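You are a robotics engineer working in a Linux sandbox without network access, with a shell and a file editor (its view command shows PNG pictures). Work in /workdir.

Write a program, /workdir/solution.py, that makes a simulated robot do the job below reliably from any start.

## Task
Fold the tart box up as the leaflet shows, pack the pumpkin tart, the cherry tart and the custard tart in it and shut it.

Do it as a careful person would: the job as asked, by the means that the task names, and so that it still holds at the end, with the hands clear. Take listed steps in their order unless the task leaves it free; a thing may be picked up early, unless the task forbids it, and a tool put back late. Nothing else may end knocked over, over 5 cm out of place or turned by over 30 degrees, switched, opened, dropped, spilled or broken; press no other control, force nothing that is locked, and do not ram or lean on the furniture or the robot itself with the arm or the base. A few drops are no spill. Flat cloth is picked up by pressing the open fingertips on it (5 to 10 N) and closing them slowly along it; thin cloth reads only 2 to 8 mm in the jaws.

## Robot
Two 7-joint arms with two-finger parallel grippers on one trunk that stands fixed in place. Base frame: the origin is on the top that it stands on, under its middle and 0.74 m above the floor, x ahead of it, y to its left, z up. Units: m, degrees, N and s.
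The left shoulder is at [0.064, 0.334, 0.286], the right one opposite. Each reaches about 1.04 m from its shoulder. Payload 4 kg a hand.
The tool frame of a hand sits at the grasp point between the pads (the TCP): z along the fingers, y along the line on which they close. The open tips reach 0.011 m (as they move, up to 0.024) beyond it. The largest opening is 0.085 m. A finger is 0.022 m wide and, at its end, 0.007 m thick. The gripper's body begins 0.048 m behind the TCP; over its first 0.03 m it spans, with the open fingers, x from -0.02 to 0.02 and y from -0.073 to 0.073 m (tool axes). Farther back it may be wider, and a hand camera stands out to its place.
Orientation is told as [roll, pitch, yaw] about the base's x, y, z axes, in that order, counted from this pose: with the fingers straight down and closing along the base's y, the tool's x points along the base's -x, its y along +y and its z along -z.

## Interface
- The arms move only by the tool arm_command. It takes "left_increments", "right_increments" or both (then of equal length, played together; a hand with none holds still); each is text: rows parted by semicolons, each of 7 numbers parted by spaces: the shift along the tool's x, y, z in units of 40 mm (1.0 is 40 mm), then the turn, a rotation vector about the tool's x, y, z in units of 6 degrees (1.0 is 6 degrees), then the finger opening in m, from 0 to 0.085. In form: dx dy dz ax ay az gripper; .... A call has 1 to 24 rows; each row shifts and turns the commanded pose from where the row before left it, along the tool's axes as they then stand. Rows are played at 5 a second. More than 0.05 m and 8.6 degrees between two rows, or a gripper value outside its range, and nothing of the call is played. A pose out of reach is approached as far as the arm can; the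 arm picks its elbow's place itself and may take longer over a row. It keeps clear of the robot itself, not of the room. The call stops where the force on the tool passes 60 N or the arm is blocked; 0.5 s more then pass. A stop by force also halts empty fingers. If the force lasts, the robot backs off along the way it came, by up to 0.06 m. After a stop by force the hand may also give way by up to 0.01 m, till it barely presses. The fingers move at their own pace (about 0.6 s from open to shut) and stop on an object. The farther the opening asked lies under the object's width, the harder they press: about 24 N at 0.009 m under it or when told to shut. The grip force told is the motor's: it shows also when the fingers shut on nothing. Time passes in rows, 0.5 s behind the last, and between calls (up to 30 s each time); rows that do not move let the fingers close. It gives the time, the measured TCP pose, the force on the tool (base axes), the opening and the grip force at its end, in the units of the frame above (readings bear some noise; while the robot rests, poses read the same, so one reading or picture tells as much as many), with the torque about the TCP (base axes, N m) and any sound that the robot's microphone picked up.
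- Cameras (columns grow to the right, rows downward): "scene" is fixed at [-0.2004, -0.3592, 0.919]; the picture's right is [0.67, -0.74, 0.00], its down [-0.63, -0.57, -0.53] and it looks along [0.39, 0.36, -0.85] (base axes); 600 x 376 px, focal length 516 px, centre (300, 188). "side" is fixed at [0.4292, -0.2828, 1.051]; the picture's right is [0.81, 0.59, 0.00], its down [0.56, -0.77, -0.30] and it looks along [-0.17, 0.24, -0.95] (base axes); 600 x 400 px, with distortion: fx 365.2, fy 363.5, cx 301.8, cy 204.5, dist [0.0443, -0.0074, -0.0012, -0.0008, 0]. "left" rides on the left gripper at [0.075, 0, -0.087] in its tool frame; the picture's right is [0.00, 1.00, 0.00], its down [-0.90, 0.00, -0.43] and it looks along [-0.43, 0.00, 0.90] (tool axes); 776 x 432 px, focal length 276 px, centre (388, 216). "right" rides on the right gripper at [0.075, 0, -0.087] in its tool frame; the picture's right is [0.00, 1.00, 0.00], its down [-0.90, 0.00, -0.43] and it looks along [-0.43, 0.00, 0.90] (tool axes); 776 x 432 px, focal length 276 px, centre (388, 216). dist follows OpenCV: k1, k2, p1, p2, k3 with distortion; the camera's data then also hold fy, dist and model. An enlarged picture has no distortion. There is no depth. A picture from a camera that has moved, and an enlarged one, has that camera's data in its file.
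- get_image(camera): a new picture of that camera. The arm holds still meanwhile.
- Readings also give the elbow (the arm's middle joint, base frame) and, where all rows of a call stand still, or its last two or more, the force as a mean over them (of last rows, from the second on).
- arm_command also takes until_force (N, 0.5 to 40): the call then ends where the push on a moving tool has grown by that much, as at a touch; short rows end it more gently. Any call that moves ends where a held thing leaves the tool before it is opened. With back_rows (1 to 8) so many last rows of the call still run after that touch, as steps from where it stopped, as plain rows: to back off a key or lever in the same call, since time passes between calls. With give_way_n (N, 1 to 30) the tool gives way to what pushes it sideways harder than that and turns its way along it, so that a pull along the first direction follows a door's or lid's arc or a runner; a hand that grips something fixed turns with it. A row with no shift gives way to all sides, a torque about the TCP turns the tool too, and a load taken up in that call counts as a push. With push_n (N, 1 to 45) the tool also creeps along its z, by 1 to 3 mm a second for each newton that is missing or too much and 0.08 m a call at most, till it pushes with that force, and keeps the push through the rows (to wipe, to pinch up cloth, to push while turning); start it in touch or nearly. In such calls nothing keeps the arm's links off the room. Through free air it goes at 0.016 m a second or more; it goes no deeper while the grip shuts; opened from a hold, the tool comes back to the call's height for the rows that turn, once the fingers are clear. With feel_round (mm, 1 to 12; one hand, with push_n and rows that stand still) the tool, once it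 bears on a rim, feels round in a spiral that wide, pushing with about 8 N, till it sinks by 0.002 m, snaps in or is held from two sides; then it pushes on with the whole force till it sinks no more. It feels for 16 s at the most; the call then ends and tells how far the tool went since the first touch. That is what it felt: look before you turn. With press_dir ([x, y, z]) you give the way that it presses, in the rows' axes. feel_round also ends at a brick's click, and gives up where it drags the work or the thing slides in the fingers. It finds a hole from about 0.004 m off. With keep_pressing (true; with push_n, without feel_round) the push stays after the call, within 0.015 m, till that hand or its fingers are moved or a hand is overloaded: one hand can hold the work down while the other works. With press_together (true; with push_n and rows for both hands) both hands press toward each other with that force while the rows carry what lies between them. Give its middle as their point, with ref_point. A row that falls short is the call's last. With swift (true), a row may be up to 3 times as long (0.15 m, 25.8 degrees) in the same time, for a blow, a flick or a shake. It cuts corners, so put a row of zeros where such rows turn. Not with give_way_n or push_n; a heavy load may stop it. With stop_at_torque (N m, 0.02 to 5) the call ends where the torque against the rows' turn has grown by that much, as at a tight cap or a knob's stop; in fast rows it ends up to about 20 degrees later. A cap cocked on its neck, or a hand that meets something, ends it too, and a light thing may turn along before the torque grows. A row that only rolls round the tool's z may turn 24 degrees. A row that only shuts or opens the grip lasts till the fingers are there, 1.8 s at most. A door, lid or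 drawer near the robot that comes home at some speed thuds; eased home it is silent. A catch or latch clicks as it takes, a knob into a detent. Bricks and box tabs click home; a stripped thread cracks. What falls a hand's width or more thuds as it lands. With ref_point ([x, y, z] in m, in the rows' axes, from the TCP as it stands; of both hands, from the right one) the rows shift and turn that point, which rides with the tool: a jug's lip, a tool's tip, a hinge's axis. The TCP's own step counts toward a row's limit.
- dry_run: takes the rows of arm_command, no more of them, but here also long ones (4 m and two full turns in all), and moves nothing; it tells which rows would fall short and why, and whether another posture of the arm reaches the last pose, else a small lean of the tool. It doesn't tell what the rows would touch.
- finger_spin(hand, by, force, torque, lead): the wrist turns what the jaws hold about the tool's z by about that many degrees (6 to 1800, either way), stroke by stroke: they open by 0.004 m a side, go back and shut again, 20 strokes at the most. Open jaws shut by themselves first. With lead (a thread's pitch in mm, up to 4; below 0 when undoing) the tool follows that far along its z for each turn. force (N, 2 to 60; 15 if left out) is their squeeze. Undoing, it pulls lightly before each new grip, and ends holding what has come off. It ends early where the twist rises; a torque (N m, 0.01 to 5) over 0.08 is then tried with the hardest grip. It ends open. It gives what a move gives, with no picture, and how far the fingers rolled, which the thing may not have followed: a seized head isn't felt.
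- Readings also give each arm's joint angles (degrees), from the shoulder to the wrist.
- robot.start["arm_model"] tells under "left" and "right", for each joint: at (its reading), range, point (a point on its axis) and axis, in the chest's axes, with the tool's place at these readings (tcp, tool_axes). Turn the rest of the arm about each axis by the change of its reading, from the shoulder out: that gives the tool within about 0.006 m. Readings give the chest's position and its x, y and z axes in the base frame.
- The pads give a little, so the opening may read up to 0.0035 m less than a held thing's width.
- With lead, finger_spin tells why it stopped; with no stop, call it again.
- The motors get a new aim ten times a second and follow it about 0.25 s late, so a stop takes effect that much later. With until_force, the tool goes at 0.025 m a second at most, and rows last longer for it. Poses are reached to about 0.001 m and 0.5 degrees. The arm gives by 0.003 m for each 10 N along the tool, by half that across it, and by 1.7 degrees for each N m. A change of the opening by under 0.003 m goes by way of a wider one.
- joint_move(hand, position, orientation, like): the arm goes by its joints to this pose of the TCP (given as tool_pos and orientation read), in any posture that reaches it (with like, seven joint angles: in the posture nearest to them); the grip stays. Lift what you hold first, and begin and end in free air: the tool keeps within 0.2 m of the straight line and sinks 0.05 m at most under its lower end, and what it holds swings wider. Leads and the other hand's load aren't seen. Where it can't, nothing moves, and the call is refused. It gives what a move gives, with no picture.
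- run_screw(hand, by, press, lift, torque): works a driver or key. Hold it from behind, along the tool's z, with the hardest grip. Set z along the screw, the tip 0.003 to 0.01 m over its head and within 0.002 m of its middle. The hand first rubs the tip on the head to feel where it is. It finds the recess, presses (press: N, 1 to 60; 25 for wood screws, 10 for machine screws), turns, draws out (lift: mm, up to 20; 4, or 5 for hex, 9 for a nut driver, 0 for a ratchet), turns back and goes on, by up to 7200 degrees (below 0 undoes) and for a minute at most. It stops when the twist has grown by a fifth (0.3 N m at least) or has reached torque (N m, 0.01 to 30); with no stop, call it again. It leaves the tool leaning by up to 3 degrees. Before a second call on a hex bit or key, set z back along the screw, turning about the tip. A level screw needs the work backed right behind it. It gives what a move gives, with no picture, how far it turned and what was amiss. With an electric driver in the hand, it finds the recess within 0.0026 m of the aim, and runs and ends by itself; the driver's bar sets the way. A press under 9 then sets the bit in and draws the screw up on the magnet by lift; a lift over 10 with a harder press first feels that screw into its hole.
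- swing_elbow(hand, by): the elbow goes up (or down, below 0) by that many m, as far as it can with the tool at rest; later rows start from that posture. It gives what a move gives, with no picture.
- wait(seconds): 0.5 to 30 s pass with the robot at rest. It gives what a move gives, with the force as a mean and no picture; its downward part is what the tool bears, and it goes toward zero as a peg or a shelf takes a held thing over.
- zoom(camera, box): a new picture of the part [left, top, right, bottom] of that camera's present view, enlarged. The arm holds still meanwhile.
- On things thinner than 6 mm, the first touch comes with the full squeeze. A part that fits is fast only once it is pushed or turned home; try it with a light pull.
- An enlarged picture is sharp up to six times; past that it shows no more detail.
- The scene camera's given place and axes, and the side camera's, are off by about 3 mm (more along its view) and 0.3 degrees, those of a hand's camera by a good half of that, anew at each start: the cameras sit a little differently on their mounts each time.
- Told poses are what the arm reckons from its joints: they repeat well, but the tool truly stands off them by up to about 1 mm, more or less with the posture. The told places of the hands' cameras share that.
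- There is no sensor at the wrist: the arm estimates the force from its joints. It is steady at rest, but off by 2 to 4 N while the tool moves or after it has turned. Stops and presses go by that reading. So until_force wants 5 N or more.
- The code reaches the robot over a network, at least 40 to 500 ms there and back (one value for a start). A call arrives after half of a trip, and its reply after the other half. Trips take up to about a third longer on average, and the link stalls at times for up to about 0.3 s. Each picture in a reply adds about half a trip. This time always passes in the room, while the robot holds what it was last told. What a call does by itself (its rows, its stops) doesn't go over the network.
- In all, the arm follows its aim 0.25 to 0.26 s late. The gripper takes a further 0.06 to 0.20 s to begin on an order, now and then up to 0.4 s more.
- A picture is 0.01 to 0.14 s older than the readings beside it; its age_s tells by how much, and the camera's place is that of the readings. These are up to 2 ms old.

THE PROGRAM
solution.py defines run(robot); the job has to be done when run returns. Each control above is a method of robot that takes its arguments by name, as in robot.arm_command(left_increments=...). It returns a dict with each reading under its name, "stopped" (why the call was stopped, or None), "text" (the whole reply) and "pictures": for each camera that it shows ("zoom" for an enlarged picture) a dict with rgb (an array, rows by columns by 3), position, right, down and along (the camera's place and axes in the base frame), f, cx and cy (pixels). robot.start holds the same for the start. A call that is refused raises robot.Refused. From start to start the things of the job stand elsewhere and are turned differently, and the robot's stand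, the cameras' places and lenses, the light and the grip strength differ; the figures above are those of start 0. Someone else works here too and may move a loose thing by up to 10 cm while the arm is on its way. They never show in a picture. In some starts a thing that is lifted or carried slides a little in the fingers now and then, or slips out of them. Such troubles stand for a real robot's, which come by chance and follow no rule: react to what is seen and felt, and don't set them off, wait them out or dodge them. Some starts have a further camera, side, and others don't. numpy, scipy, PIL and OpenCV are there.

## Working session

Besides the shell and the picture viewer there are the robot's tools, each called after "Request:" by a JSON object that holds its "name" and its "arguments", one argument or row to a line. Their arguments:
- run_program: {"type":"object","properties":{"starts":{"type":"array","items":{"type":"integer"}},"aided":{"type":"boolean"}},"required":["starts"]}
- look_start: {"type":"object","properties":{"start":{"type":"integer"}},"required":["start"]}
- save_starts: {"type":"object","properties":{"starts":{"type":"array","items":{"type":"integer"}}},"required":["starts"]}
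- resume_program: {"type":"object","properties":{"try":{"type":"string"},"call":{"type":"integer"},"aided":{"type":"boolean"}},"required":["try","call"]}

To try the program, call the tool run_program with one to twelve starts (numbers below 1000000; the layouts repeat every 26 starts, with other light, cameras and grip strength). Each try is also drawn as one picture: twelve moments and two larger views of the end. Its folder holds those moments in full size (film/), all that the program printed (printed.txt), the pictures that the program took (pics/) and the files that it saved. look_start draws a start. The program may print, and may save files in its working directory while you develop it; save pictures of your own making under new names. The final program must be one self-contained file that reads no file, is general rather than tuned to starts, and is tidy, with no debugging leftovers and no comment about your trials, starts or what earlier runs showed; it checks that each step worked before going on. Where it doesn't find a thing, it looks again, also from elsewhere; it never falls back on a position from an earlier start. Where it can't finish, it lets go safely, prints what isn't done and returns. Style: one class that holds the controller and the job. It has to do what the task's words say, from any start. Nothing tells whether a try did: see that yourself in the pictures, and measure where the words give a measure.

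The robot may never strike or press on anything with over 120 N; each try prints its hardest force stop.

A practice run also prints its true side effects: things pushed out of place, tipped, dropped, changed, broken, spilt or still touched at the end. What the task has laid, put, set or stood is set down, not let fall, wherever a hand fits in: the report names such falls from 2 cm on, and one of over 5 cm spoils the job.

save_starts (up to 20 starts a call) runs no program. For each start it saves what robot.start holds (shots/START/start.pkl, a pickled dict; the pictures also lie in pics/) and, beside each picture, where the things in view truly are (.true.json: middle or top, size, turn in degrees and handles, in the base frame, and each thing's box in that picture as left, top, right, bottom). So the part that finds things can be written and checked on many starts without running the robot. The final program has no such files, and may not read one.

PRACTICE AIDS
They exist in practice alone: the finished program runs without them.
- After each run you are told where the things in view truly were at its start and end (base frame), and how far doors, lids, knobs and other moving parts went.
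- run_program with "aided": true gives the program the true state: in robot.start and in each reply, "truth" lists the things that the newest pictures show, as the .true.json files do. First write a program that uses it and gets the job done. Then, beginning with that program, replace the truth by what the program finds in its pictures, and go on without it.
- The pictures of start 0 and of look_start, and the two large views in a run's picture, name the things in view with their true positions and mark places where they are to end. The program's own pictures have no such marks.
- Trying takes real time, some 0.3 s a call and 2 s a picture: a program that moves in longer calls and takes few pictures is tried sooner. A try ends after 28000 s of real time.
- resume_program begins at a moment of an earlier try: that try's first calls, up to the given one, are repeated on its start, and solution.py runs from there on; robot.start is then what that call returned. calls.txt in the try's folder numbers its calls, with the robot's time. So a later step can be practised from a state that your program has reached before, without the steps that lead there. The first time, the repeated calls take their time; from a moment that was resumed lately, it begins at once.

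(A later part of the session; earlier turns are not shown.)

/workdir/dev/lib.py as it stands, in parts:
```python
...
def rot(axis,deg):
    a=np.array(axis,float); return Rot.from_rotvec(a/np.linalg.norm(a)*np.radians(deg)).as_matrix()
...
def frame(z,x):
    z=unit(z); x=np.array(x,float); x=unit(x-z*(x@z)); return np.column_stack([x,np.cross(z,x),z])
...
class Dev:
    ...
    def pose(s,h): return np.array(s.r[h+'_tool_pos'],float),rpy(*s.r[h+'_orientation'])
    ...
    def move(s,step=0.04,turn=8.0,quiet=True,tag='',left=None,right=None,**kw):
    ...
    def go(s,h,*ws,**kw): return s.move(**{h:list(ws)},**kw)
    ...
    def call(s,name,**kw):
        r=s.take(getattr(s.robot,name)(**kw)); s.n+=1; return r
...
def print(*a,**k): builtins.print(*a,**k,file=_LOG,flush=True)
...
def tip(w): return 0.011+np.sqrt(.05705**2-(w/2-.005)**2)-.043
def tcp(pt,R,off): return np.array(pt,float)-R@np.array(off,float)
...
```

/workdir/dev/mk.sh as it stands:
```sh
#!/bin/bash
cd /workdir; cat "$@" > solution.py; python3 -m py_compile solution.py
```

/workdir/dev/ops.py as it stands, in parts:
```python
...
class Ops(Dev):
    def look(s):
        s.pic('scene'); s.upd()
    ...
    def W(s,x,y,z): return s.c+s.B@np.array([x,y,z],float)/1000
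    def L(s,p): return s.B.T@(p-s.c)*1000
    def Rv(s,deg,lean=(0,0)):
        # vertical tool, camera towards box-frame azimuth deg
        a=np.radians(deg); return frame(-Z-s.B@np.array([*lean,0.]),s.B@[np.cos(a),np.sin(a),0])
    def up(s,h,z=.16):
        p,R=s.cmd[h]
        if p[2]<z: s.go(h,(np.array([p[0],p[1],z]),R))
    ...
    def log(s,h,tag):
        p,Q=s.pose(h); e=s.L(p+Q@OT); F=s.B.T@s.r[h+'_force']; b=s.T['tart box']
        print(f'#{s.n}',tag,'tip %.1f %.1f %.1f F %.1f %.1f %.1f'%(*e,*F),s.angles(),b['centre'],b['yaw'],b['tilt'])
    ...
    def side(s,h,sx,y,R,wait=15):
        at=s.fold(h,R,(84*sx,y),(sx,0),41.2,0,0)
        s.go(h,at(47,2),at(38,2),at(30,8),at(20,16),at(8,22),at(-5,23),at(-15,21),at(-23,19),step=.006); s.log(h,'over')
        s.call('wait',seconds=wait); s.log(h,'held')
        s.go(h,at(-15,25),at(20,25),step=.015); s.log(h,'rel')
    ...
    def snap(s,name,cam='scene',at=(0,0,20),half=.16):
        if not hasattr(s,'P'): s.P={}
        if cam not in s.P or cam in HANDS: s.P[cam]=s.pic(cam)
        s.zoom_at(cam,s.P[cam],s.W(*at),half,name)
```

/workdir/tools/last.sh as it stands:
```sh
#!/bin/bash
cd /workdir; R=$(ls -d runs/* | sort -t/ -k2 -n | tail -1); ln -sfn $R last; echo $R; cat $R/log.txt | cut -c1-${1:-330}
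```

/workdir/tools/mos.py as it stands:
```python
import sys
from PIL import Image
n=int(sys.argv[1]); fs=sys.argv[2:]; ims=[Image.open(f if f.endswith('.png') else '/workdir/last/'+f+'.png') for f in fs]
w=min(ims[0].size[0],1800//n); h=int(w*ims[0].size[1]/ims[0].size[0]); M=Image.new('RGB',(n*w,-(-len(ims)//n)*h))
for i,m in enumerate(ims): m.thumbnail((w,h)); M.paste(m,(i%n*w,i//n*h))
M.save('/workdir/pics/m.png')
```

```bash
cd /workdir
cat > dev/e10.py <<'E'
def run(robot):
    d=Ops(robot); d.look(); h='right'
    RW=d.Rv(-90); R=d.Rv(0)
    def at(y,z): return (tcp(d.W(-10,y-11,z),RW,OT),RW,0)
    def C(y,z,w=0): return (tcp(d.W(-10,y,z),R,[0,0,tip(w/1000)]),R,w/1000)
    d.go(h,at(-170,20),at(-170,4)); d.go(h,at(-170,-5),until_force=6); d.log(h,'down')
    z0=d.L(d.cmd[h][0]+RW@OT)[2]+.1
    d.go(h,at(-164,z0),at(-156,z0),at(-156,z0+5),at(-155,z0+12),at(-153,20),at(-150,28),at(-146,36),step=.008); d.log(h,'lift')
    d.go(h,at(-140,41),at(-132,43),step=.01); d.log(h,'curl')
    d.go(h,at(-124,43),at(-114,43),step=.01); d.log(h,'curl')
    for aa in ((58,68,78),(88,98,108),(116,122,126)):
        d.go(h,*[at(-76.5-53*np.cos(a)+2,1.5+53*np.sin(a)) for a in np.radians(aa)]); d.log(h,'carry')
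    d.snap('carried')
    d.go(h,(tcp(d.W(-10,-51,46),RW,OT),RW),C(-49,46),turn=8.4); d.log(h,'spun')
    d.go(h,C(-56,46,12),C(-63,46,24),C(-68,46,33),C(-68,46,33)); d.log(h,'opened')
    d.snap('rolled')
    def S(w,z,ya=-79): return C(ya+w/2,z,w)
    for pts in (((33,41,-84),(33,36,-82)),((29,32),(25,28)),((21,24),(17,20)),((13,16),(9.7,13)),((0,12),(0,12),(0,12))):
        r_=d.go(h,*[S(*p) if p[0]>9 else (S(9.7,p[1])[0]-Z*.0003,R,0) for p in pts],quiet=False); d.log(h,'squeeze')
    d.snap('squeezed')
    d.go(h,(None,None,.03),(None,None),(None,None)); d.log(h,'open')
    d.up(h,.12); d.log(h,'up'); d.snap('done')
E
dev/mk.sh dev/lib.py dev/ops.py dev/e10.py
```

```text
(no output)
```

Request:
{"name": "resume_program", "arguments": {
  "try": "023_start16",
  "call": 100,
  "aided": true
}}

```text
start 16: the program ran to its end; ended at 345 s after 23 calls; force stops 0; side effects: tart box is still touched; picture: runs/026_start16/film.png
truly, at the start (base frame, m): tart box middle [0.255, 0.086, 0.002], turned 95.0 degrees; pumpkin tart middle [0.197, -0.267, 0.019], turned -48.0 degrees; tart box inside top [0.253, 0.086, 0.003], turned 95.0 degrees; cherry tart middle [0.261, -0.209, 0.019], turned -48.0 degrees; custard tart middle [0.325, -0.152, 0.019], turned -48.0 degrees; tart box inner wall middle [0.399, 0.097, 0.002], turned to 0.0 degrees (shut 90.0, open 0.0); tart box left front ear middle [0.362, -0.01, 0.002], turned to -0.0 degrees (shut 90.0, open 0.0); tart box wall top middle [0.375, 0.096, 0.002], turned to 0.0 degrees (shut 90.0, open 0.0); tart box front wall middle [0.352, 0.094, 0.002], turned to -0.0 degrees (shut 90.0, open 0.0); tart box left side middle [0.263, -0.018, 0.002], turned to 0.0 degrees (shut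 90.0, open 0.0); tart box right front ear middle [0.345, 0.198, 0.002], turned to -0.0 degrees (shut 90.0, open 0.0); tart board middle [0.261, -0.209, 0.005], turned -48.0 degrees
truly, at the end (base frame, m): tart box middle [0.281, 0.081, 0.001], turned 93.0 degrees; pumpkin tart middle [0.197, -0.267, 0.019], turned -48.0 degrees; tart box inside top [0.28, 0.081, 0.003], turned 93.0 degrees; cherry tart middle [0.261, -0.209, 0.019], turned -48.0 degrees; custard tart middle [0.325, -0.152, 0.019], turned -48.0 degrees; tart box right back ear middle [0.2, 0.142, 0.026], turned to 80.5 degrees (shut 90.0, open 0.0); tart box back wall middle [0.184, 0.076, 0.001], turned to 0.4 degrees (shut 90.0, open 0.0); tart box right side middle [0.276, 0.169, 0.022], turned to 78.1 degrees (shut 90.0, open 0.0); tart box left back ear middle [0.211, 0.011, 0.026], turned to 87.9 degrees (shut 90.0, open 0.0); tart box left front ear middle [0.36, 0.022, 0.027], turned to 86.3 degrees (shut 90.0, open 0.0); tart box right front ear middle [0.353, 0.149, 0.027], turned to 85.3 degrees (shut 90.0, open 0.0); tart box inner wall middle [0.418, 0.089, 0.021], turned to 0.8 degrees (shut 90.0, open 0.0); tart box front wall middle [0.378, 0.087, 0.002], turned to -0.1 degrees (shut 90.0, open 0.0); tart box wall top middle [0.401, 0.088, 0.004], turned to 44.9 degrees (shut 90.0, open 0.0); tart box left side middle [0.286, -0.007, 0.022], turned to 77.5 degrees (shut 90.0, open 0.0); tart box lid middle [0.092, 0.07, 0.002], turned to -0.1 degrees (shut 90.0, open 0.0)
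truly, parts that move: tart box inner wall turns from 90 (shut) to 0 (open) degrees: 0 at the start, 0 to 14.6 on the way, 0.8 at the end; tart box left front ear turns from 90 (shut) to 0 (open) degrees: -0 at the start, -0 to 86.3 on the way, 86.3 at the end; tart box wall top turns from 90 (shut) to 0 (open) degrees: 0 at the start, 0 to 78.7 on the way, 44.9 at the end; tart box front wall turns from 90 (shut) to 0 (open) degrees: -0 at the start, -0.1 to 14.6 on the way, -0.1 at the end; tart box left side turns from 90 (shut) to 0 (open) degrees: 0 at the start, 0 to 77.5 on the way, 77.5 at the end; tart box right front ear turns from 90 (shut) to 0 (open) degrees: -0 at the start, -0 to 85.3 on the way, 85.3 at the end; tart box right back ear turns from 90 (shut) to 0 (open) degrees: 80.6 at the start, 80.5 to 80.6 on the way, 80.5 at the end; tart box back wall turns from 90 (shut) to 0 (open) degrees: 0.4 at the start, 0.4 to 0.4 on the way, 0.4 at the end
```

```bash
cd /workdir; tools/last.sh | sed 's/[LR]back_ear=[0-9]* //g'; python3 tools/mos.py 2 carried rolled squeezed done
```

```text
runs/026_start16
#3 down tip -10.3 -181.1 -0.3 F -1.0 -0.0 1.3 Lfront_ear=86 Lside=78 Rfront_ear=85 Rside=78 [0.28, 0.082, 0.001] 93.0 0
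#4 lift tip -9.3 -163.4 39.3 F -0.2 -8.4 1.3 front_wall=15 inner_wall=13 Lfront_ear=86 Lside=78 Rfront_ear=85 Rside=78 wall_top=14 [0.28, 0.082, 0.001] 93.0 0
#5 curl tip -9.7 -146.4 45.5 F 0.0 -4.4 2.0 front_wall=6 inner_wall=15 Lfront_ear=86 Lside=78 Rfront_ear=85 Rside=78 wall_top=51 [0.28, 0.082, 0.001] 93.0 0
#6 curl tip -9.6 -127.5 44.2 F -0.1 -2.9 2.7 front_wall=5 inner_wall=12 Lfront_ear=86 Lside=78 Rfront_ear=85 Rside=78 wall_top=79 [0.28, 0.082, 0.001] 93.0 0
#7 carry tip -9.9 -96.2 52.8 F -1.2 0.4 -1.3 inner_wall=1 Lfront_ear=86 Lside=78 Rfront_ear=85 Rside=78 wall_top=45 [0.28, 0.082, 0.001] 93.0 0
#8 carry tip -10.2 -68.4 51.4 F 0.5 0.2 0.1 inner_wall=1 Lfront_ear=86 Lside=78 Rfront_ear=85 Rside=78 wall_top=45 [0.28, 0.082, 0.001] 93.0 0
#9 carry tip -9.7 -53.7 43.6 F 0.4 0.7 0.0 inner_wall=1 Lfront_ear=86 Lside=78 Rfront_ear=85 Rside=78 wall_top=45 [0.28, 0.082, 0.001] 93.0 0
#12 spun tip -9.4 -48.4 45.7 F 0.8 -1.6 -0.3 inner_wall=1 Lfront_ear=86 Lside=78 Rfront_ear=85 Rside=78 wall_top=45 [0.281, 0.082, 0.001] 93.0 0
#13 opened tip -10.5 -67.7 44.1 F 1.0 -1.3 0.2 inner_wall=1 Lfront_ear=86 Lside=78 Rfront_ear=85 Rside=78 wall_top=45 [0.281, 0.082, 0.001] 93.0 0
#15  | r z=59.1 err=[-0.6 -0.1 -0.8] 0.3d F=[0.5, 1.9, 1.2] w=32.6
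#15 squeeze tip -10.1 -64.9 34.3 F 1.9 -0.6 1.2 inner_wall=1 Lfront_ear=86 Lside=78 Rfront_ear=85 Rside=78 wall_top=45 [0.281, 0.081, 0.001] 93.0 0
#16  | r z=51.8 err=[-0.2  0.4 -0.8] 0.3d F=[0.9, 1.5, -0.3] w=24.8
#16 squeeze tip -9.7 -66.3 27.0 F 1.4 -1.0 -0.3 inner_wall=1 Lfront_ear=86 Lside=78 Rfront_ear=85 Rside=78 wall_top=45 [0.281, 0.081, 0.001] 93.0 0
#17  | r z=44.3 err=[-0.5  0.2 -0.6] 0.3d F=[0.7, 0.7, 1.3] w=16.7
#17 squeeze tip -9.8 -70.0 19.5 F 0.7 -0.7 1.3 inner_wall=1 Lfront_ear=86 Lside=78 Rfront_ear=85 Rside=78 wall_top=45 [0.281, 0.081, 0.001] 93.0 0
#18  | r z=37.9 err=[-0.5 -0.3 -0.1] 0.3d F=[0.7, 1.8, 1.4] w=10.5
#18 squeeze tip -10.3 -73.6 13.1 F 1.8 -0.8 1.4 inner_wall=1 Lfront_ear=86 Lside=78 Rfront_ear=85 Rside=78 wall_top=45 [0.281, 0.081, 0.001] 93.0 0
#19  | r z=36.5 err=[-0.3  0.2 -0.2] 0.3d F=[0.5, 1.9, 1.5] w=0.0
#19 squeeze tip -9.8 -73.8 11.7 F 1.9 -0.6 1.5 inner_wall=1 Lfront_ear=86 Lside=78 Rfront_ear=85 Rside=78 wall_top=45 [0.281, 0.081, 0.001] 93.0 0
#21 open tip -9.8 -73.9 11.8 F 2.2 -0.6 1.2 inner_wall=1 Lfront_ear=86 Lside=78 Rfront_ear=85 Rside=78 wall_top=45 [0.281, 0.081, 0.001] 93.0 0
#22 up tip -10.1 -73.8 95.1 F 1.1 -0.9 -0.7 inner_wall=1 Lfront_ear=86 Lside=78 Rfront_ear=85 Rside=78 wall_top=45 [0.281, 0.081, 0.001] 93.0 0
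```

View /workdir/pics/m.png

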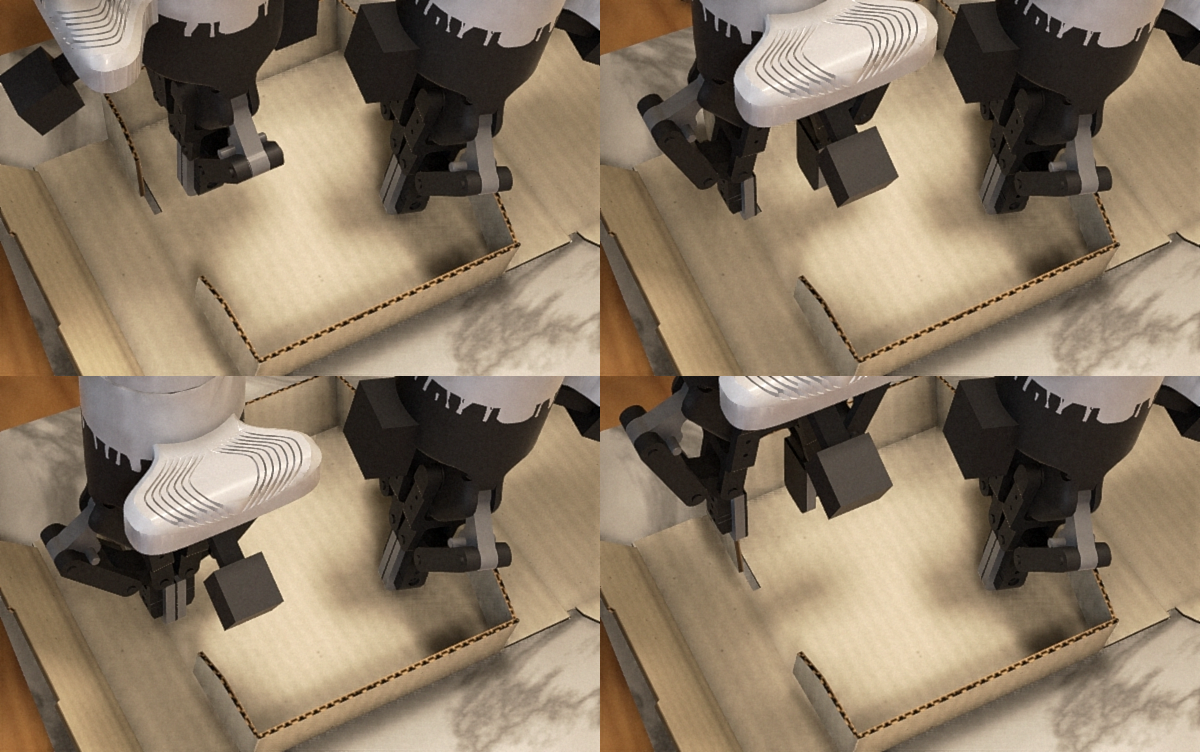

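```bash
cd /workdir; python3 - <<'E'
s=open('dev/e10.py').read()
s=s.replace("at(-140,41),at(-132,43)","at(-139,38),at(-130,36)").replace("at(-124,43),at(-114,43)","at(-122,34),at(-115,34)")
s=s.replace("((58,68,78),(88,98,108),(116,122,126))","((48,56,66,76),(88,98,108),(116,122))").replace("-76.5-53*np.cos(a)+2,1.5+53*np.sin(a)","-76.5-51*np.cos(a)+2,1.5+51*np.sin(a)")
s=s.replace("d.go(h,(tcp(d.W(-10,-51,46),RW,OT),RW),C(-49,46),turn=8.4)","d.go(h,C(-54,45),turn=8.4)").replace("C(-56,46,12),C(-63,46,24),C(-68,46,33),C(-68,46,33)","C(-60,46,12),C(-66,46,24),C(-70,46,31),C(-70,46,31)")
s=s.replace("((33,41,-84),(33,36,-82)),((29,32),(25,28)),((21,24),(17,20))","((31,41,-85),(31,36,-82)),((28,32),(24.5,28)),((21,24),(17,20))")
s=s.replace("d.snap('carried')","pass")
open('dev/e10.py','w').write(s)
E
dev/mk.sh dev/lib.py dev/ops.py dev/e10.py
```

```text
(no output)
```

Request:
{"name": "resume_program", "arguments": {
  "try": "023_start16",
  "call": 100,
  "aided": true
}}

```text
start 16: the program ran to its end; ended at 345 s after 22 calls; force stops 0; side effects: tart box is still touched; picture: runs/027_start16/film.png
truly, at the start (base frame, m): tart box middle [0.255, 0.086, 0.002], turned 95.0 degrees; pumpkin tart middle [0.197, -0.267, 0.019], turned -48.0 degrees; tart box inside top [0.253, 0.086, 0.003], turned 95.0 degrees; cherry tart middle [0.261, -0.209, 0.019], turned -48.0 degrees; custard tart middle [0.325, -0.152, 0.019], turned -48.0 degrees; tart box inner wall middle [0.399, 0.097, 0.002], turned to 0.0 degrees (shut 90.0, open 0.0); tart box left front ear middle [0.362, -0.01, 0.002], turned to -0.0 degrees (shut 90.0, open 0.0); tart box wall top middle [0.375, 0.096, 0.002], turned to 0.0 degrees (shut 90.0, open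 0.0); tart box front wall middle [0.352, 0.094, 0.002], turned to -0.0 degrees (shut 90.0, open 0.0); tart box left side middle [0.263, -0.018, 0.002], turned to 0.0 degrees (shut 90.0, open 0.0); tart box right front ear middle [0.345, 0.198, 0.002], turned to -0.0 degrees (shut 90.0, open 0.0); tart board middle [0.261, -0.209, 0.005], turned -48.0 degrees
truly, at the end (base frame, m): tart box middle [0.281, 0.081, 0.001], turned 93.0 degrees; pumpkin tart middle [0.197, -0.267, 0.019], turned -48.0 degrees; tart box inside top [0.28, 0.081, 0.003], turned 93.0 degrees; cherry tart middle [0.261, -0.209, 0.019], turned -48.0 degrees; custard tart middle [0.325, -0.152, 0.019], turned -48.0 degrees; tart box right back ear middle [0.201, 0.14, 0.024], turned to 80.5 degrees (shut 90.0, open 0.0); tart box back wall middle [0.184, 0.076, 0.001], turned to 0.4 degrees (shut 90.0, open 0.0); tart box inner wall middle [0.366, 0.086, 0.053], turned to 34.3 degrees (shut 90.0, open 0.0); tart box right side middle [0.276, 0.168, 0.022], turned to 82.8 degrees (shut 90.0, open 0.0); tart box wall top middle [0.382, 0.087, 0.037], turned to 54.3 degrees (shut 90.0, open 0.0); tart box left back ear middle [0.211, 0.013, 0.025], turned to 87.9 degrees (shut 90.0, open 0.0); tart box front wall middle [0.371, 0.087, 0.018], turned to 51.5 degrees (shut 90.0, open 0.0); tart box left front ear middle [0.36, 0.024, 0.026], turned to 86.4 degrees (shut 90.0, open 0.0); tart box right front ear middle [0.353, 0.147, 0.025], turned to 85.4 degrees (shut 90.0, open 0.0); tart box left side middle [0.286, -0.005, 0.022], turned to 81.7 degrees (shut 90.0, open 0.0); tart box lid middle [0.092, 0.07, 0.002], turned to -0.1 degrees (shut 90.0, open 0.0)
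truly, parts that move: tart box inner wall turns from 90 (shut) to 0 (open) degrees: 0 at the start, 0 to 61.8 on the way, 34.3 at the end; tart box left front ear turns from 90 (shut) to 0 (open) degrees: -0 at the start, -0 to 119.4 on the way, 86.4 at the end; tart box wall top turns from 90 (shut) to 0 (open) degrees: 0 at the start, 0 to 97.8 on the way, 54.3 at the end; tart box front wall turns from 90 (shut) to 0 (open) degrees: -0 at the start, -0 to 92.2 on the way, 51.5 at the end; tart box left side turns from 90 (shut) to 0 (open) degrees: 0 at the start, 0 to 91.9 on the way, 81.7 at the end; tart box right front ear turns from 90 (shut) to 0 (open) degrees: -0 at the start, -0 to 118 on the way, 85.4 at the end; tart box right back ear turns from 90 (shut) to 0 (open) degrees: 80.6 at the start, 80.5 to 80.6 on the way, 80.5 at the end; tart box back wall turns from 90 (shut) to 0 (open) degrees: 0.4 at the start, 0.4 to 0.4 on the way, 0.4 at the end
```

```bash
cd /workdir; tools/last.sh | sed 's/[LR]back_ear=[0-9]* //g'; python3 tools/mos.py 3 rolled squeezed done
```

```text
runs/027_start16
#3 down tip -10.3 -181.1 -0.3 F -1.0 -0.0 1.3 Lfront_ear=86 Lside=78 Rfront_ear=85 Rside=78 [0.28, 0.082, 0.001] 93.0 0
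#4 lift tip -9.3 -163.4 39.3 F -0.2 -8.4 1.3 front_wall=15 inner_wall=13 Lfront_ear=86 Lside=78 Rfront_ear=85 Rside=78 wall_top=14 [0.28, 0.082, 0.001] 93.0 0
#5 curl tip -9.9 -144.3 38.1 F -0.0 -3.5 1.1 front_wall=6 inner_wall=16 Lfront_ear=86 Lside=78 Rfront_ear=85 Rside=78 wall_top=53 [0.28, 0.082, 0.001] 93.0 0
#6 curl tip -9.9 -129.8 35.3 F 0.6 -4.3 2.0 front_wall=9 inner_wall=15 Lfront_ear=86 Lside=78 Rfront_ear=85 Rside=78 wall_top=69 [0.28, 0.082, 0.001] 93.0 0
#7 carry tip -10.0 -99.9 52.2 F -1.0 -4.0 1.6 front_wall=45 inner_wall=13 Lfront_ear=86 Lside=78 Rfront_ear=85 Rside=78 wall_top=76 [0.28, 0.082, 0.001] 93.0 0
#8 carry tip -10.1 -70.3 51.7 F 0.2 -2.1 3.6 front_wall=78 inner_wall=12 Lfront_ear=101 Lside=78 Rfront_ear=99 Rside=78 wall_top=73 [0.28, 0.082, 0.001] 93.0 0
#9 carry tip -9.7 -58.7 47.1 F 0.3 -0.7 4.0 front_wall=92 inner_wall=12 Lfront_ear=119 Lside=83 Rfront_ear=118 Rside=83 wall_top=71 [0.28, 0.082, 0.001] 93.0 0
#10 spun tip -8.3 -53.3 46.9 F 2.2 -0.6 4.5 front_wall=91 inner_wall=12 Lfront_ear=117 Lside=83 Rfront_ear=115 Rside=83 wall_top=72 [0.28, 0.082, 0.001] 93.0 0
#11 opened tip -9.3 -68.2 47.6 F 0.6 -0.1 5.3 front_wall=88 inner_wall=13 Lfront_ear=107 Lside=83 Rfront_ear=103 Rside=84 wall_top=72 [0.281, 0.081, 0.001] 93.0 0
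#14  | r z=64.6 err=[-0.8  0.7  4.5] 0.3d F=[0.3, -2.5, 10.9] w=31.3
#14 squeeze tip -9.3 -65.8 39.8 F -2.5 -0.1 10.9 front_wall=91 inner_wall=16 Lfront_ear=110 Lside=90 Rfront_ear=106 Rside=89 wall_top=81 [0.281, 0.081, 0.001] 93.0 0
#15  | r z=62.1 err=[-2.   0.5  9.5] 0.3d F=[-3.6, -3.3, 19.8] w=26.5
#15 squeeze tip -9.2 -64.7 37.3 F -3.1 3.8 19.8 front_wall=91 inner_wall=18 Lfront_ear=106 Lside=92 Rfront_ear=102 Rside=91 wall_top=87 [0.281, 0.081, 0.001] 93.0 0
#16  | r z=47.7 err=[-0.7  1.1  2.8] 0.4d F=[1.9, -0.1, 7.8] w=18.0
#16 squeeze tip -9.0 -70.0 22.9 F -0.2 -1.9 7.8 front_wall=90 inner_wall=56 Lfront_ear=90 Lside=90 Rfront_ear=91 Rside=90 wall_top=98 [0.281, 0.081, 0.001] 93.0 0
#17  | r z=47.5 err=[-2.5  0.8  9.5] 0.9d F=[-3.6, -1.8, 20.7] w=16.7
#17 squeeze tip -9.1 -71.3 22.7 F -1.6 3.7 20.7 front_wall=88 inner_wall=61 Lfront_ear=90 Lside=90 Rfront_ear=90 Rside=90 wall_top=97 [0.281, 0.081, 0.001] 93.0 0
#18  | r z=47.5 err=[-2.3  0.8 10.8] 1.0d F=[-4.7, -1.0, 24.6] w=16.7
#18 squeeze tip -9.1 -71.5 22.7 F -0.7 4.8 24.6 front_wall=88 inner_wall=62 Lfront_ear=90 Lside=90 Rfront_ear=90 Rside=90 wall_top=96 [0.281, 0.081, 0.001] 93.0 0
#20 open tip -8.6 -70.5 23.7 F 1.8 1.8 2.6 front_wall=87 inner_wall=52 Lfront_ear=89 Lside=89 Rfront_ear=89 Rside=89 wall_top=87 [0.281, 0.081, 0.001] 93.0 0
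#21 up tip -10.0 -74.2 95.6 F 1.0 -1.1 -0.7 front_wall=52 inner_wall=34 Lfront_ear=86 Lside=82 Rfront_ear=85 Rside=83 wall_top=54 [0.281, 0.081, 0.001] 93.0 0
```

View /workdir/pics/m.png

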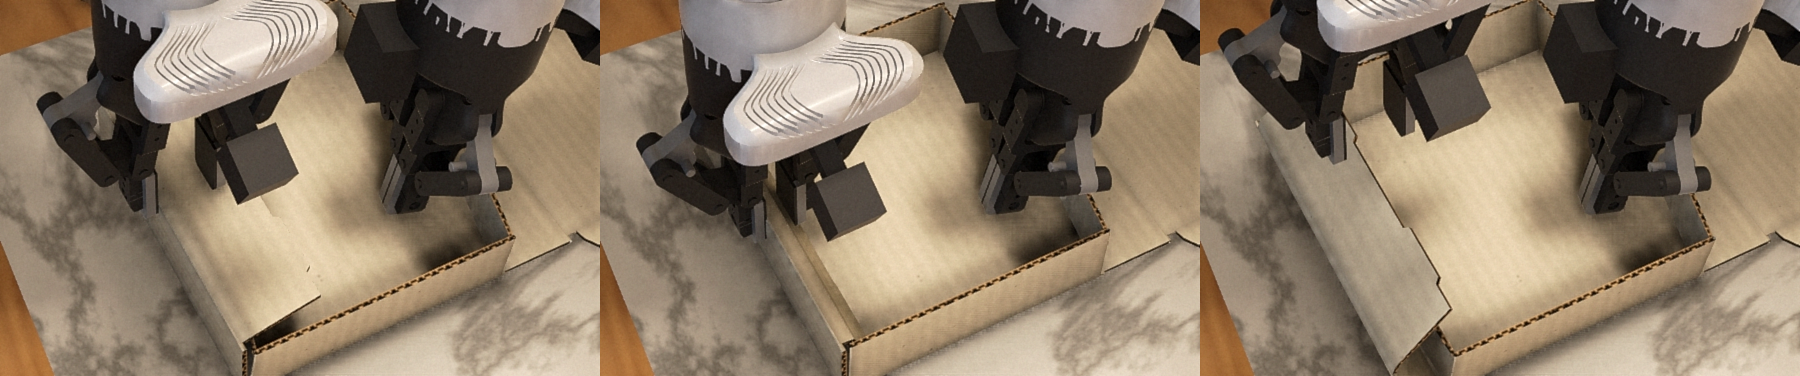

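```bash
cd /workdir; python3 - <<'E'
s=open('dev/e10.py').read()
s=s.replace("(116,122))","(115,120))")
s=s.replace("d.go(h,C(-54,45),turn=8.4)","d.go(h,C(-50,46),turn=8.4)").replace("C(-60,46,12),C(-66,46,24),C(-70,46,31),C(-70,46,31)","C(-56,47,12),C(-62,47,24),C(-69,47,36),C(-69,47,36)")
a=s.index("    for pts in (((31,41"); b=s.index("        r_=d.go")
s=s[:a]+"    for pts in (((36,41,-86),(36,38,-81),(36,34)),((32,27),(28,21)),((24,15),(20.5,13)),((0,13),(0,14),(0,15)),((0,17),(0,19))):\n"+s[b:]
s=s.replace("d.snap('rolled')","pass")
open('dev/e10.py','w').write(s)
E
dev/mk.sh dev/lib.py dev/ops.py dev/e10.py
```

```text
(no output)
```

Request:
{"name": "resume_program", "arguments": {
  "try": "023_start16",
  "call": 100,
  "aided": true
}}

```text
start 16: the program ran to its end; ended at 345 s after 22 calls; force stops 0; side effects: tart box is still touched; picture: runs/028_start16/film.png
truly, at the start (base frame, m): tart box middle [0.255, 0.086, 0.002], turned 95.0 degrees; pumpkin tart middle [0.197, -0.267, 0.019], turned -48.0 degrees; tart box inside top [0.253, 0.086, 0.003], turned 95.0 degrees; cherry tart middle [0.261, -0.209, 0.019], turned -48.0 degrees; custard tart middle [0.325, -0.152, 0.019], turned -48.0 degrees; tart box inner wall middle [0.399, 0.097, 0.002], turned to 0.0 degrees (shut 90.0, open 0.0); tart box left front ear middle [0.362, -0.01, 0.002], turned to -0.0 degrees (shut 90.0, open 0.0); tart box wall top middle [0.375, 0.096, 0.002], turned to 0.0 degrees (shut 90.0, open 0.0); tart box front wall middle [0.352, 0.094, 0.002], turned to -0.0 degrees (shut 90.0, open 0.0); tart box left side middle [0.263, -0.018, 0.002], turned to 0.0 degrees (shut 90.0, open 0.0); tart box right front ear middle [0.345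, 0.198, 0.002], turned to -0.0 degrees (shut 90.0, open 0.0); tart board middle [0.261, -0.209, 0.005], turned -48.0 degrees
truly, at the end (base frame, m): tart box middle [0.282, 0.081, 0.001], turned 93.0 degrees; pumpkin tart middle [0.197, -0.267, 0.019], turned -48.0 degrees; tart box inside top [0.28, 0.081, 0.003], turned 93.0 degrees; cherry tart middle [0.261, -0.209, 0.019], turned -48.0 degrees; custard tart middle [0.325, -0.152, 0.019], turned -48.0 degrees; tart box right back ear middle [0.201, 0.14, 0.024], turned to 80.5 degrees (shut 90.0, open 0.0); tart box back wall middle [0.184, 0.075, 0.001], turned to 0.5 degrees (shut 90.0, open 0.0); tart box inner wall middle [0.365, 0.086, 0.052], turned to 36.5 degrees (shut 90.0, open 0.0); tart box right side middle [0.276, 0.168, 0.022], turned to 82.8 degrees (shut 90.0, open 0.0); tart box wall top middle [0.382, 0.087, 0.037], turned to 54.6 degrees (shut 90.0, open 0.0); tart box left back ear middle [0.211, 0.013, 0.025], turned to 87.9 degrees (shut 90.0, open 0.0); tart box front wall middle [0.371, 0.087, 0.018], turned to 51.6 degrees (shut 90.0, open 0.0); tart box left front ear middle [0.36, 0.024, 0.026], turned to 86.4 degrees (shut 90.0, open 0.0); tart box right front ear middle [0.353, 0.147, 0.025], turned to 85.4 degrees (shut 90.0, open 0.0); tart box left side middle [0.287, -0.006, 0.022], turned to 81.7 degrees (shut 90.0, open 0.0); tart box lid middle [0.093, 0.07, 0.002], turned to -0.4 degrees (shut 90.0, open 0.0)
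truly, parts that move: tart box inner wall turns from 90 (shut) to 0 (open) degrees: 0 at the start, 0 to 64.5 on the way, 36.5 at the end; tart box left front ear turns from 90 (shut) to 0 (open) degrees: -0 at the start, -0 to 116.4 on the way, 86.4 at the end; tart box wall top turns from 90 (shut) to 0 (open) degrees: 0 at the start, 0 to 97.9 on the way, 54.6 at the end; tart box front wall turns from 90 (shut) to 0 (open) degrees: -0 at the start, -0 to 92.2 on the way, 51.6 at the end; tart box left side turns from 90 (shut) to 0 (open) degrees: 0 at the start, 0 to 90.4 on the way, 81.7 at the end; tart box right front ear turns from 90 (shut) to 0 (open) degrees: -0 at the start, -0 to 114.9 on the way, 85.4 at the end; tart box right back ear turns from 90 (shut) to 0 (open) degrees: 80.6 at the start, 80.5 to 80.6 on the way, 80.5 at the end; tart box back wall turns from 90 (shut) to 0 (open) degrees: 0.4 at the start, 0.4 to 0.5 on the way, 0.5 at the end
```

```bash
cd /workdir; tools/last.sh | sed 's/[LR]back_ear=[0-9]* //g'; python3 tools/mos.py 2 squeezed done
```

```text
runs/028_start16
#3 down tip -10.3 -181.1 -0.3 F -1.0 -0.0 1.3 Lfront_ear=86 Lside=78 Rfront_ear=85 Rside=78 [0.28, 0.082, 0.001] 93.0 0
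#4 lift tip -9.3 -163.4 39.3 F -0.2 -8.4 1.3 front_wall=15 inner_wall=13 Lfront_ear=86 Lside=78 Rfront_ear=85 Rside=78 wall_top=14 [0.28, 0.082, 0.001] 93.0 0
#5 curl tip -9.9 -144.3 38.1 F -0.0 -3.5 1.1 front_wall=6 inner_wall=16 Lfront_ear=86 Lside=78 Rfront_ear=85 Rside=78 wall_top=53 [0.28, 0.082, 0.001] 93.0 0
#6 curl tip -9.9 -129.8 35.3 F 0.6 -4.3 2.0 front_wall=9 inner_wall=15 Lfront_ear=86 Lside=78 Rfront_ear=85 Rside=78 wall_top=69 [0.28, 0.082, 0.001] 93.0 0
#7 carry tip -10.0 -99.9 52.2 F -1.0 -4.0 1.6 front_wall=45 inner_wall=13 Lfront_ear=86 Lside=78 Rfront_ear=85 Rside=78 wall_top=76 [0.28, 0.082, 0.001] 93.0 0
#8 carry tip -10.1 -70.3 51.7 F 0.2 -2.1 3.6 front_wall=78 inner_wall=12 Lfront_ear=101 Lside=78 Rfront_ear=99 Rside=78 wall_top=73 [0.28, 0.082, 0.001] 93.0 0
#9 carry tip -9.7 -60.4 48.1 F -0.3 -0.1 5.1 front_wall=90 inner_wall=12 Lfront_ear=116 Lside=82 Rfront_ear=115 Rside=82 wall_top=71 [0.28, 0.082, 0.001] 93.0 0
#10 spun tip -8.8 -49.9 47.8 F 2.1 -1.8 2.9 front_wall=92 inner_wall=12 Lfront_ear=116 Lside=83 Rfront_ear=114 Rside=83 wall_top=70 [0.28, 0.082, 0.001] 93.0 0
#11 opened tip -9.4 -66.3 47.6 F 0.2 0.1 4.6 front_wall=87 inner_wall=14 Lfront_ear=104 Lside=83 Rfront_ear=102 Rside=84 wall_top=72 [0.281, 0.081, 0.001] 93.0 0
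#12  | r z=62.1 err=[-1.   0.6  4.6] 0.4d F=[1.0, -0.5, 10.2] w=36.7
#12 squeeze tip -9.3 -60.0 37.3 F -0.6 -1.0 10.2 front_wall=91 inner_wall=18 Lfront_ear=108 Lside=90 Rfront_ear=106 Rside=89 wall_top=80 [0.281, 0.081, 0.001] 93.0 0
#13  stopped in row 2 (right hand): the held thing left the tool | r z=47.6 err=[-0.9  0.4  2.3] 0.3d F=[1.5, 0.6, 1.6] w=28.9
#14  | r z=46.9 err=[-0.4  0.6  1.6] 0.4d F=[-0.6, -0.1, 5.3] w=27.9
#14 squeeze tip -9.3 -64.6 22.1 F -0.1 0.6 5.3 front_wall=90 inner_wall=36 Lfront_ear=92 Lside=90 Rfront_ear=92 Rside=90 wall_top=97 [0.281, 0.081, 0.001] 93.0 0
#15  | r z=43.5 err=[0.2 0.7 5.7] 0.2d F=[-1.5, -0.1, 11.2] w=20.1
#15 squeeze tip -9.2 -69.0 18.7 F -0.0 1.5 11.2 front_wall=90 inner_wall=56 Lfront_ear=91 Lside=90 Rfront_ear=90 Rside=90 wall_top=98 [0.281, 0.081, 0.001] 93.0 0
#16  | r z=43.9 err=[-3.4  0.4  4.2] 1.0d F=[-6.0, -0.5, 11.0] w=18.4
#16 squeeze tip -9.2 -70.4 19.1 F -0.1 6.0 11.0 front_wall=88 inner_wall=62 Lfront_ear=90 Lside=90 Rfront_ear=90 Rside=90 wall_top=96 [0.281, 0.081, 0.001] 93.0 0
#17  | r z=43.9 err=[-3.1  0.5  0.2] 1.0d F=[-4.4, 2.4, 5.4] w=18.4
#17 squeeze tip -9.2 -70.6 19.1 F 2.7 4.2 5.4 front_wall=88 inner_wall=63 Lfront_ear=90 Lside=90 Rfront_ear=90 Rside=90 wall_top=95 [0.281, 0.081, 0.001] 93.0 0
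#20 open tip -9.1 -70.5 20.3 F 2.1 1.3 1.7 back_wall=0 front_wall=87 inner_wall=57 Lfront_ear=89 Lside=89 Rfront_ear=89 Rside=89 wall_top=87 [0.281, 0.081, 0.001] 93.0 0
#21 up tip -10.3 -74.5 95.1 F 1.9 -0.5 -0.3 back_wall=0 front_wall=52 inner_wall=36 Lfront_ear=86 Lside=82 Rfront_ear=85 Rside=83 wall_top=55 [0.281, 0.081, 0.001] 93.0 0
```

View /workdir/pics/m.png

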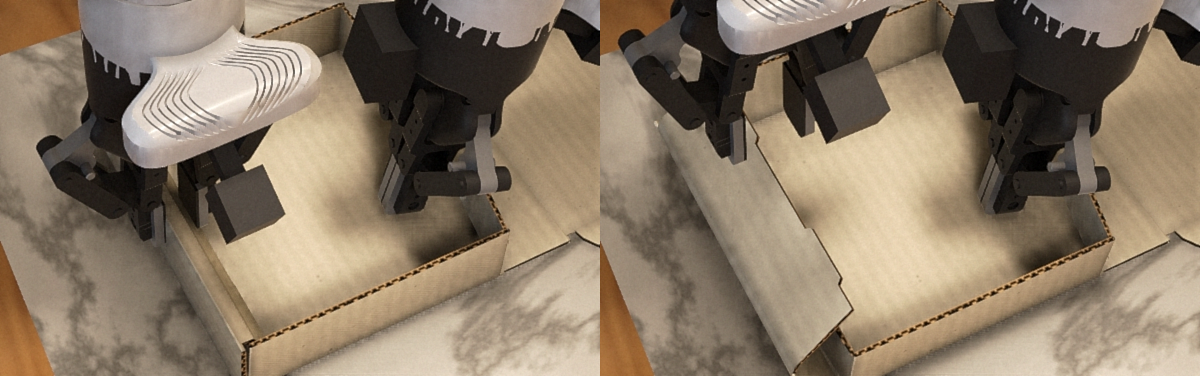

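```bash
cd /workdir; cat > dev/e11.py <<'E'
def run(robot):
    d=Ops(robot); d.look(); h='right'; R=d.Rv(0)
    def C(y,z,w=0): return (tcp(d.W(-10,y,z),R,[0,0,tip(w/1000)]),R,w/1000)
    d.cmd[h]=C(-69,47,36)[:2]; d.grip[h]=.036
    def S(w,z,ya=-79): return C(ya+w/2,z,w)
    def Q(y,z): return (tcp(d.W(-10,y,z),R,[0,0,tip(.015)]),R,0)
    d.go(h,S(36,41,-86),S(36,38,-81),S(36,32),S(36,26),S(32,20),S(32,12),S(32,5)); d.log(h,'down')
    d.go(h,S(26,5),S(20,5),Q(-71,5),Q(-72,5),Q(-72,5),quiet=False); d.log(h,'squeeze')
    for y,z in ((-75,5),(-78,5),(-76,9),(-76,13),(-76,17),(-75,21)):
        if d.T['inner wall']['now']>80: break
        d.go(h,Q(y,z),Q(y,z),quiet=False); d.log(h,'squeeze')
    d.go(h,(None,None,.03),(None,None),(None,None)); d.log(h,'open')
    d.up(h,.12); d.log(h,'up'); d.snap('done')
E
dev/mk.sh dev/lib.py dev/ops.py dev/e11.py
```

```text
(no output)
```

Request:
{"name": "resume_program", "arguments": {
  "try": "028_start16",
  "call": 111,
  "aided": true
}}

```text
start 16: the program ran to its end; ended at 340 s after 7 calls; force stops 0; side effects: tart box is still touched; picture: runs/029_start16/film.png
truly, at the start (base frame, m): tart box middle [0.255, 0.086, 0.002], turned 95.0 degrees; pumpkin tart middle [0.197, -0.267, 0.019], turned -48.0 degrees; tart box inside top [0.253, 0.086, 0.003], turned 95.0 degrees; cherry tart middle [0.261, -0.209, 0.019], turned -48.0 degrees; custard tart middle [0.325, -0.152, 0.019], turned -48.0 degrees; tart box inner wall middle [0.399, 0.097, 0.002], turned to 0.0 degrees (shut 90.0, open 0.0); tart box left front ear middle [0.362, -0.01, 0.002], turned to -0.0 degrees (shut 90.0, open 0.0); tart box wall top middle [0.375, 0.096, 0.002], turned to 0.0 degrees (shut 90.0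, open 0.0); tart box front wall middle [0.352, 0.094, 0.002], turned to -0.0 degrees (shut 90.0, open 0.0); tart box left side middle [0.263, -0.018, 0.002], turned to 0.0 degrees (shut 90.0, open 0.0); tart box right front ear middle [0.345, 0.198, 0.002], turned to -0.0 degrees (shut 90.0, open 0.0); tart board middle [0.261, -0.209, 0.005], turned -48.0 degrees
truly, at the end (base frame, m): tart box middle [0.281, 0.081, 0.001], turned 93.0 degrees; pumpkin tart middle [0.197, -0.267, 0.019], turned -48.0 degrees; tart box inside top [0.279, 0.081, 0.003], turned 93.0 degrees; cherry tart middle [0.261, -0.209, 0.019], turned -48.0 degrees; custard tart middle [0.325, -0.152, 0.019], turned -48.0 degrees; tart box right back ear middle [0.2, 0.138, 0.022], turned to 80.5 degrees (shut 90.0, open 0.0); tart box back wall middle [0.184, 0.076, 0.001], turned to 0.5 degrees (shut 90.0, open 0.0); tart box wall top middle [0.354, 0.086, 0.044], turned to 74.7 degrees (shut 90.0, open 0.0); tart box right side middle [0.276, 0.166, 0.022], turned to 88.1 degrees (shut 90.0, open 0.0); tart box left back ear middle [0.211, 0.016, 0.022], turned to 87.9 degrees (shut 90.0, open 0.0); tart box inner wall middle [0.351, 0.085, 0.024], turned to 104.0 degrees (shut 90.0, open 0.0); tart box front wall middle [0.358, 0.086, 0.022], turned to 89.5 degrees (shut 90.0, open 0.0); tart box left front ear middle [0.358, 0.027, 0.023], turned to 89.5 degrees (shut 90.0, open 0.0); tart box right front ear middle [0.351, 0.144, 0.023], turned to 89.5 degrees (shut 90.0, open 0.0); tart box left side middle [0.286, -0.003, 0.022], turned to 88.1 degrees (shut 90.0, open 0.0); tart box lid middle [0.092, 0.07, 0.002], turned to -0.3 degrees (shut 90.0, open 0.0)
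truly, parts that move: tart box inner wall turns from 90 (shut) to 0 (open) degrees: 0 at the start, 0 to 108.9 on the way, 104 at the end; tart box left front ear turns from 90 (shut) to 0 (open) degrees: -0 at the start, -0 to 116.4 on the way, 89.5 at the end; tart box wall top turns from 90 (shut) to 0 (open) degrees: 0 at the start, 0 to 98.2 on the way, 74.7 at the end; tart box front wall turns from 90 (shut) to 0 (open) degrees: -0 at the start, -0 to 92.2 on the way, 89.5 at the end; tart box left side turns from 90 (shut) to 0 (open) degrees: 0 at the start, 0 to 91.7 on the way, 88.1 at the end; tart box right front ear turns from 90 (shut) to 0 (open) degrees: -0 at the start, -0 to 114.9 on the way, 89.5 at the end; tart box right back ear turns from 90 (shut) to 0 (open) degrees: 80.6 at the start, 80.5 to 80.6 on the way, 80.5 at the end; tart box back wall turns from 90 (shut) to 0 (open) degrees: 0.4 at the start, 0.4 to 0.5 on the way, 0.5 at the end
```

```bash
cd /workdir; tools/last.sh | sed 's/[LR]back_ear=[0-9]* //g'
```

```text
runs/029_start16
#2 down tip -7.7 -61.4 5.3 F 1.0 -0.1 4.5 front_wall=91 inner_wall=45 Lfront_ear=93 Lside=92 Rfront_ear=93 Rside=92 wall_top=98 [0.281, 0.081, 0.001] 93.0 0
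#3  | r z=31.2 err=[1.  2.1 1.2] 0.5d F=[4.0, 2.9, 3.6] w=9.2
#3 squeeze tip -8.0 -73.2 6.4 F 2.7 -4.2 3.6 back_wall=0 front_wall=90 inner_wall=109 Lfront_ear=90 Lside=88 Rfront_ear=90 Rside=88 wall_top=71 [0.281, 0.081, 0.001] 93.0 0
#4 open tip -8.0 -73.4 6.5 F 1.5 -0.7 0.1 back_wall=0 front_wall=90 inner_wall=105 Lfront_ear=90 Lside=88 Rfront_ear=90 Rside=88 wall_top=74 [0.281, 0.081, 0.001] 93.0 0
#5 up tip -9.0 -70.9 94.5 F 1.0 -0.8 -0.3 back_wall=0 front_wall=90 inner_wall=104 Lfront_ear=90 Lside=88 Rfront_ear=90 Rside=88 wall_top=74 [0.281, 0.081, 0.001] 93.0 0
```

```bash
cd /workdir
cp dev/e10.py dev/front_a.py; cp dev/e11.py dev/front_b.py
cat >> dev/ops.py <<'E'
    def T_(s,x,y,z,R,g=0): return (tcp(s.W(x,y,z),R,OT),R,g)
    def rise(s,*hs,z=.11):
        s.move(**{h:[(np.array([*s.cmd[h][0][:2],max(z,s.cmd[h][0][2]+.02)]),None)] for h in hs})
        for h in hs: s.cmd[h]=s.pose(h)
    def press(s,h,x,y,R,force=45,z=3,g=0,keep=True):
        o=[0,0,tip(g)]
        s.go(h,(tcp(s.W(x,y,z+7),R,o),R,g)); s.go(h,(tcp(s.W(x,y,z-8),R,o),R,g),until_force=8)
        s.go(h,(None,None),(None,None),(None,None),push_n=force,keep_pressing=keep)
    def flap(s,h,R,o,n,r,peak,wait,pre=13):
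        o=np.array([*o,0.]); n=np.array([*n,0.])
        def at(u,z): return s.T_(*(o+n*(u+11)+Z*z),R)
        s.go(h,at(r+6,6)); s.go(h,at(r+6,-6),until_force=6)
        z0=s.L(s.cmd[h][0]+R@OT)[2]+.1
        arc=lambda a:at(r*np.cos(np.radians(a))-pre*np.cos(np.radians(a*1.5)),z0+r*np.sin(np.radians(a)))
        s.go(h,at(r-2,z0),at(r-pre+4,z0),*[arc(a) for a in (0,0,7,14,21,28,35,42)]); s.log(h,'42')
        s.go(h,at(r*.8,r*.6),at(r+5,r*.5),at(r+5,1.5),at(r,1.5)); s.log(h,'off')
        k=r/41.2; rho=.6*r+1; a=np.radians(peak-4)
        s.go(h,*[at(u*k-2,z*k) for u,z in ((36,2),(30,7),(25,12),(20,16),(8,22),(-5,23),(-14,21))],at(rho*np.cos(a)-4.5,rho*np.sin(a)-.5),step=.008); s.log(h,'over')
        s.call('wait',seconds=wait); s.log(h,'held')
        s.go(h,at(-12*k,25*k),at(20,25*k)); s.log(h,'rel')
E
cat > dev/e12.py <<'E'
def run(robot):
    d=Ops(robot); d.look(); h='right'; R=d.Rv(0)
    d.go(h,d.T_(-10,-73,52,R)); r=d.go(h,d.T_(-10,-73,35,R),until_force=25); d.log(h,'seat'); print(r['text'],[k for k in r])
    d.rise('left','right'); d.log(h,'seated')
    RL=frame(-Z,[1,.5,0]); R=frame(-Z,rot(Z,150)@[1,0,0])
    d.move(left=[(np.array([.36,.3,.14]),RL)])
    d.go(h,d.T_(0,105,80,R,.085))
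    d.press(h,0,105,R,16,g=.085,keep=False)
    p=d.cmd[h][0]; q=np.array([.23,.115,p[2]])
    d.go(h,(q,R),(q,rot(Z,-90)@R),(q,rot(Z,-184)@R),(np.array([.255,.095,p[2]]),None),push_n=16,step=.015,turn=8)
    d.rise(h); d.look(); d.log(h,'turned')
    A,Bk=d.Rv(0),d.Rv(180)
    d.move(left=[d.T_(-35,205,70,d.Rv(180,(-.15,0)))],right=[d.T_(130,205,70,A)])
    d.press('left',-35,205,d.Rv(180,(-.15,0))); d.look()
    d.flap('right',A,(79.6,205),(1,0),32.7,142,12)
    d.rise('left','right',z=.09)
    d.move(right=[d.T_(35,205,70,d.Rv(0,(.15,0)))],left=[d.T_(-130,205,70,Bk)])
    d.press('right',35,205,d.Rv(0,(.15,0))); d.look()
    d.flap('left',Bk,(-79.6,205),(-1,0),32.7,142,12)
    d.rise('left','right',z=.09)
    RH=d.Rv(0,(0,-.25)); RW=d.Rv(90)
    d.move(right=[d.T_(35,205,70,d.Rv(0,(.15,0))),d.T_(0,165,70,RH)],left=[d.T_(-130,310,70,d.Rv(135)),d.T_(0,310,70,RW)])
    d.press('right',0,165,RH); d.look()
    d.flap('left',RW,(0,260.3),(0,1),32.7,142,12,14)
    d.rise('left','right',z=.11); d.snap('a',at=(0,150,20),half=.22); d.log('left','end')
E
dev/mk.sh dev/lib.py dev/ops.py dev/e12.py
```

```text
(no output)
```

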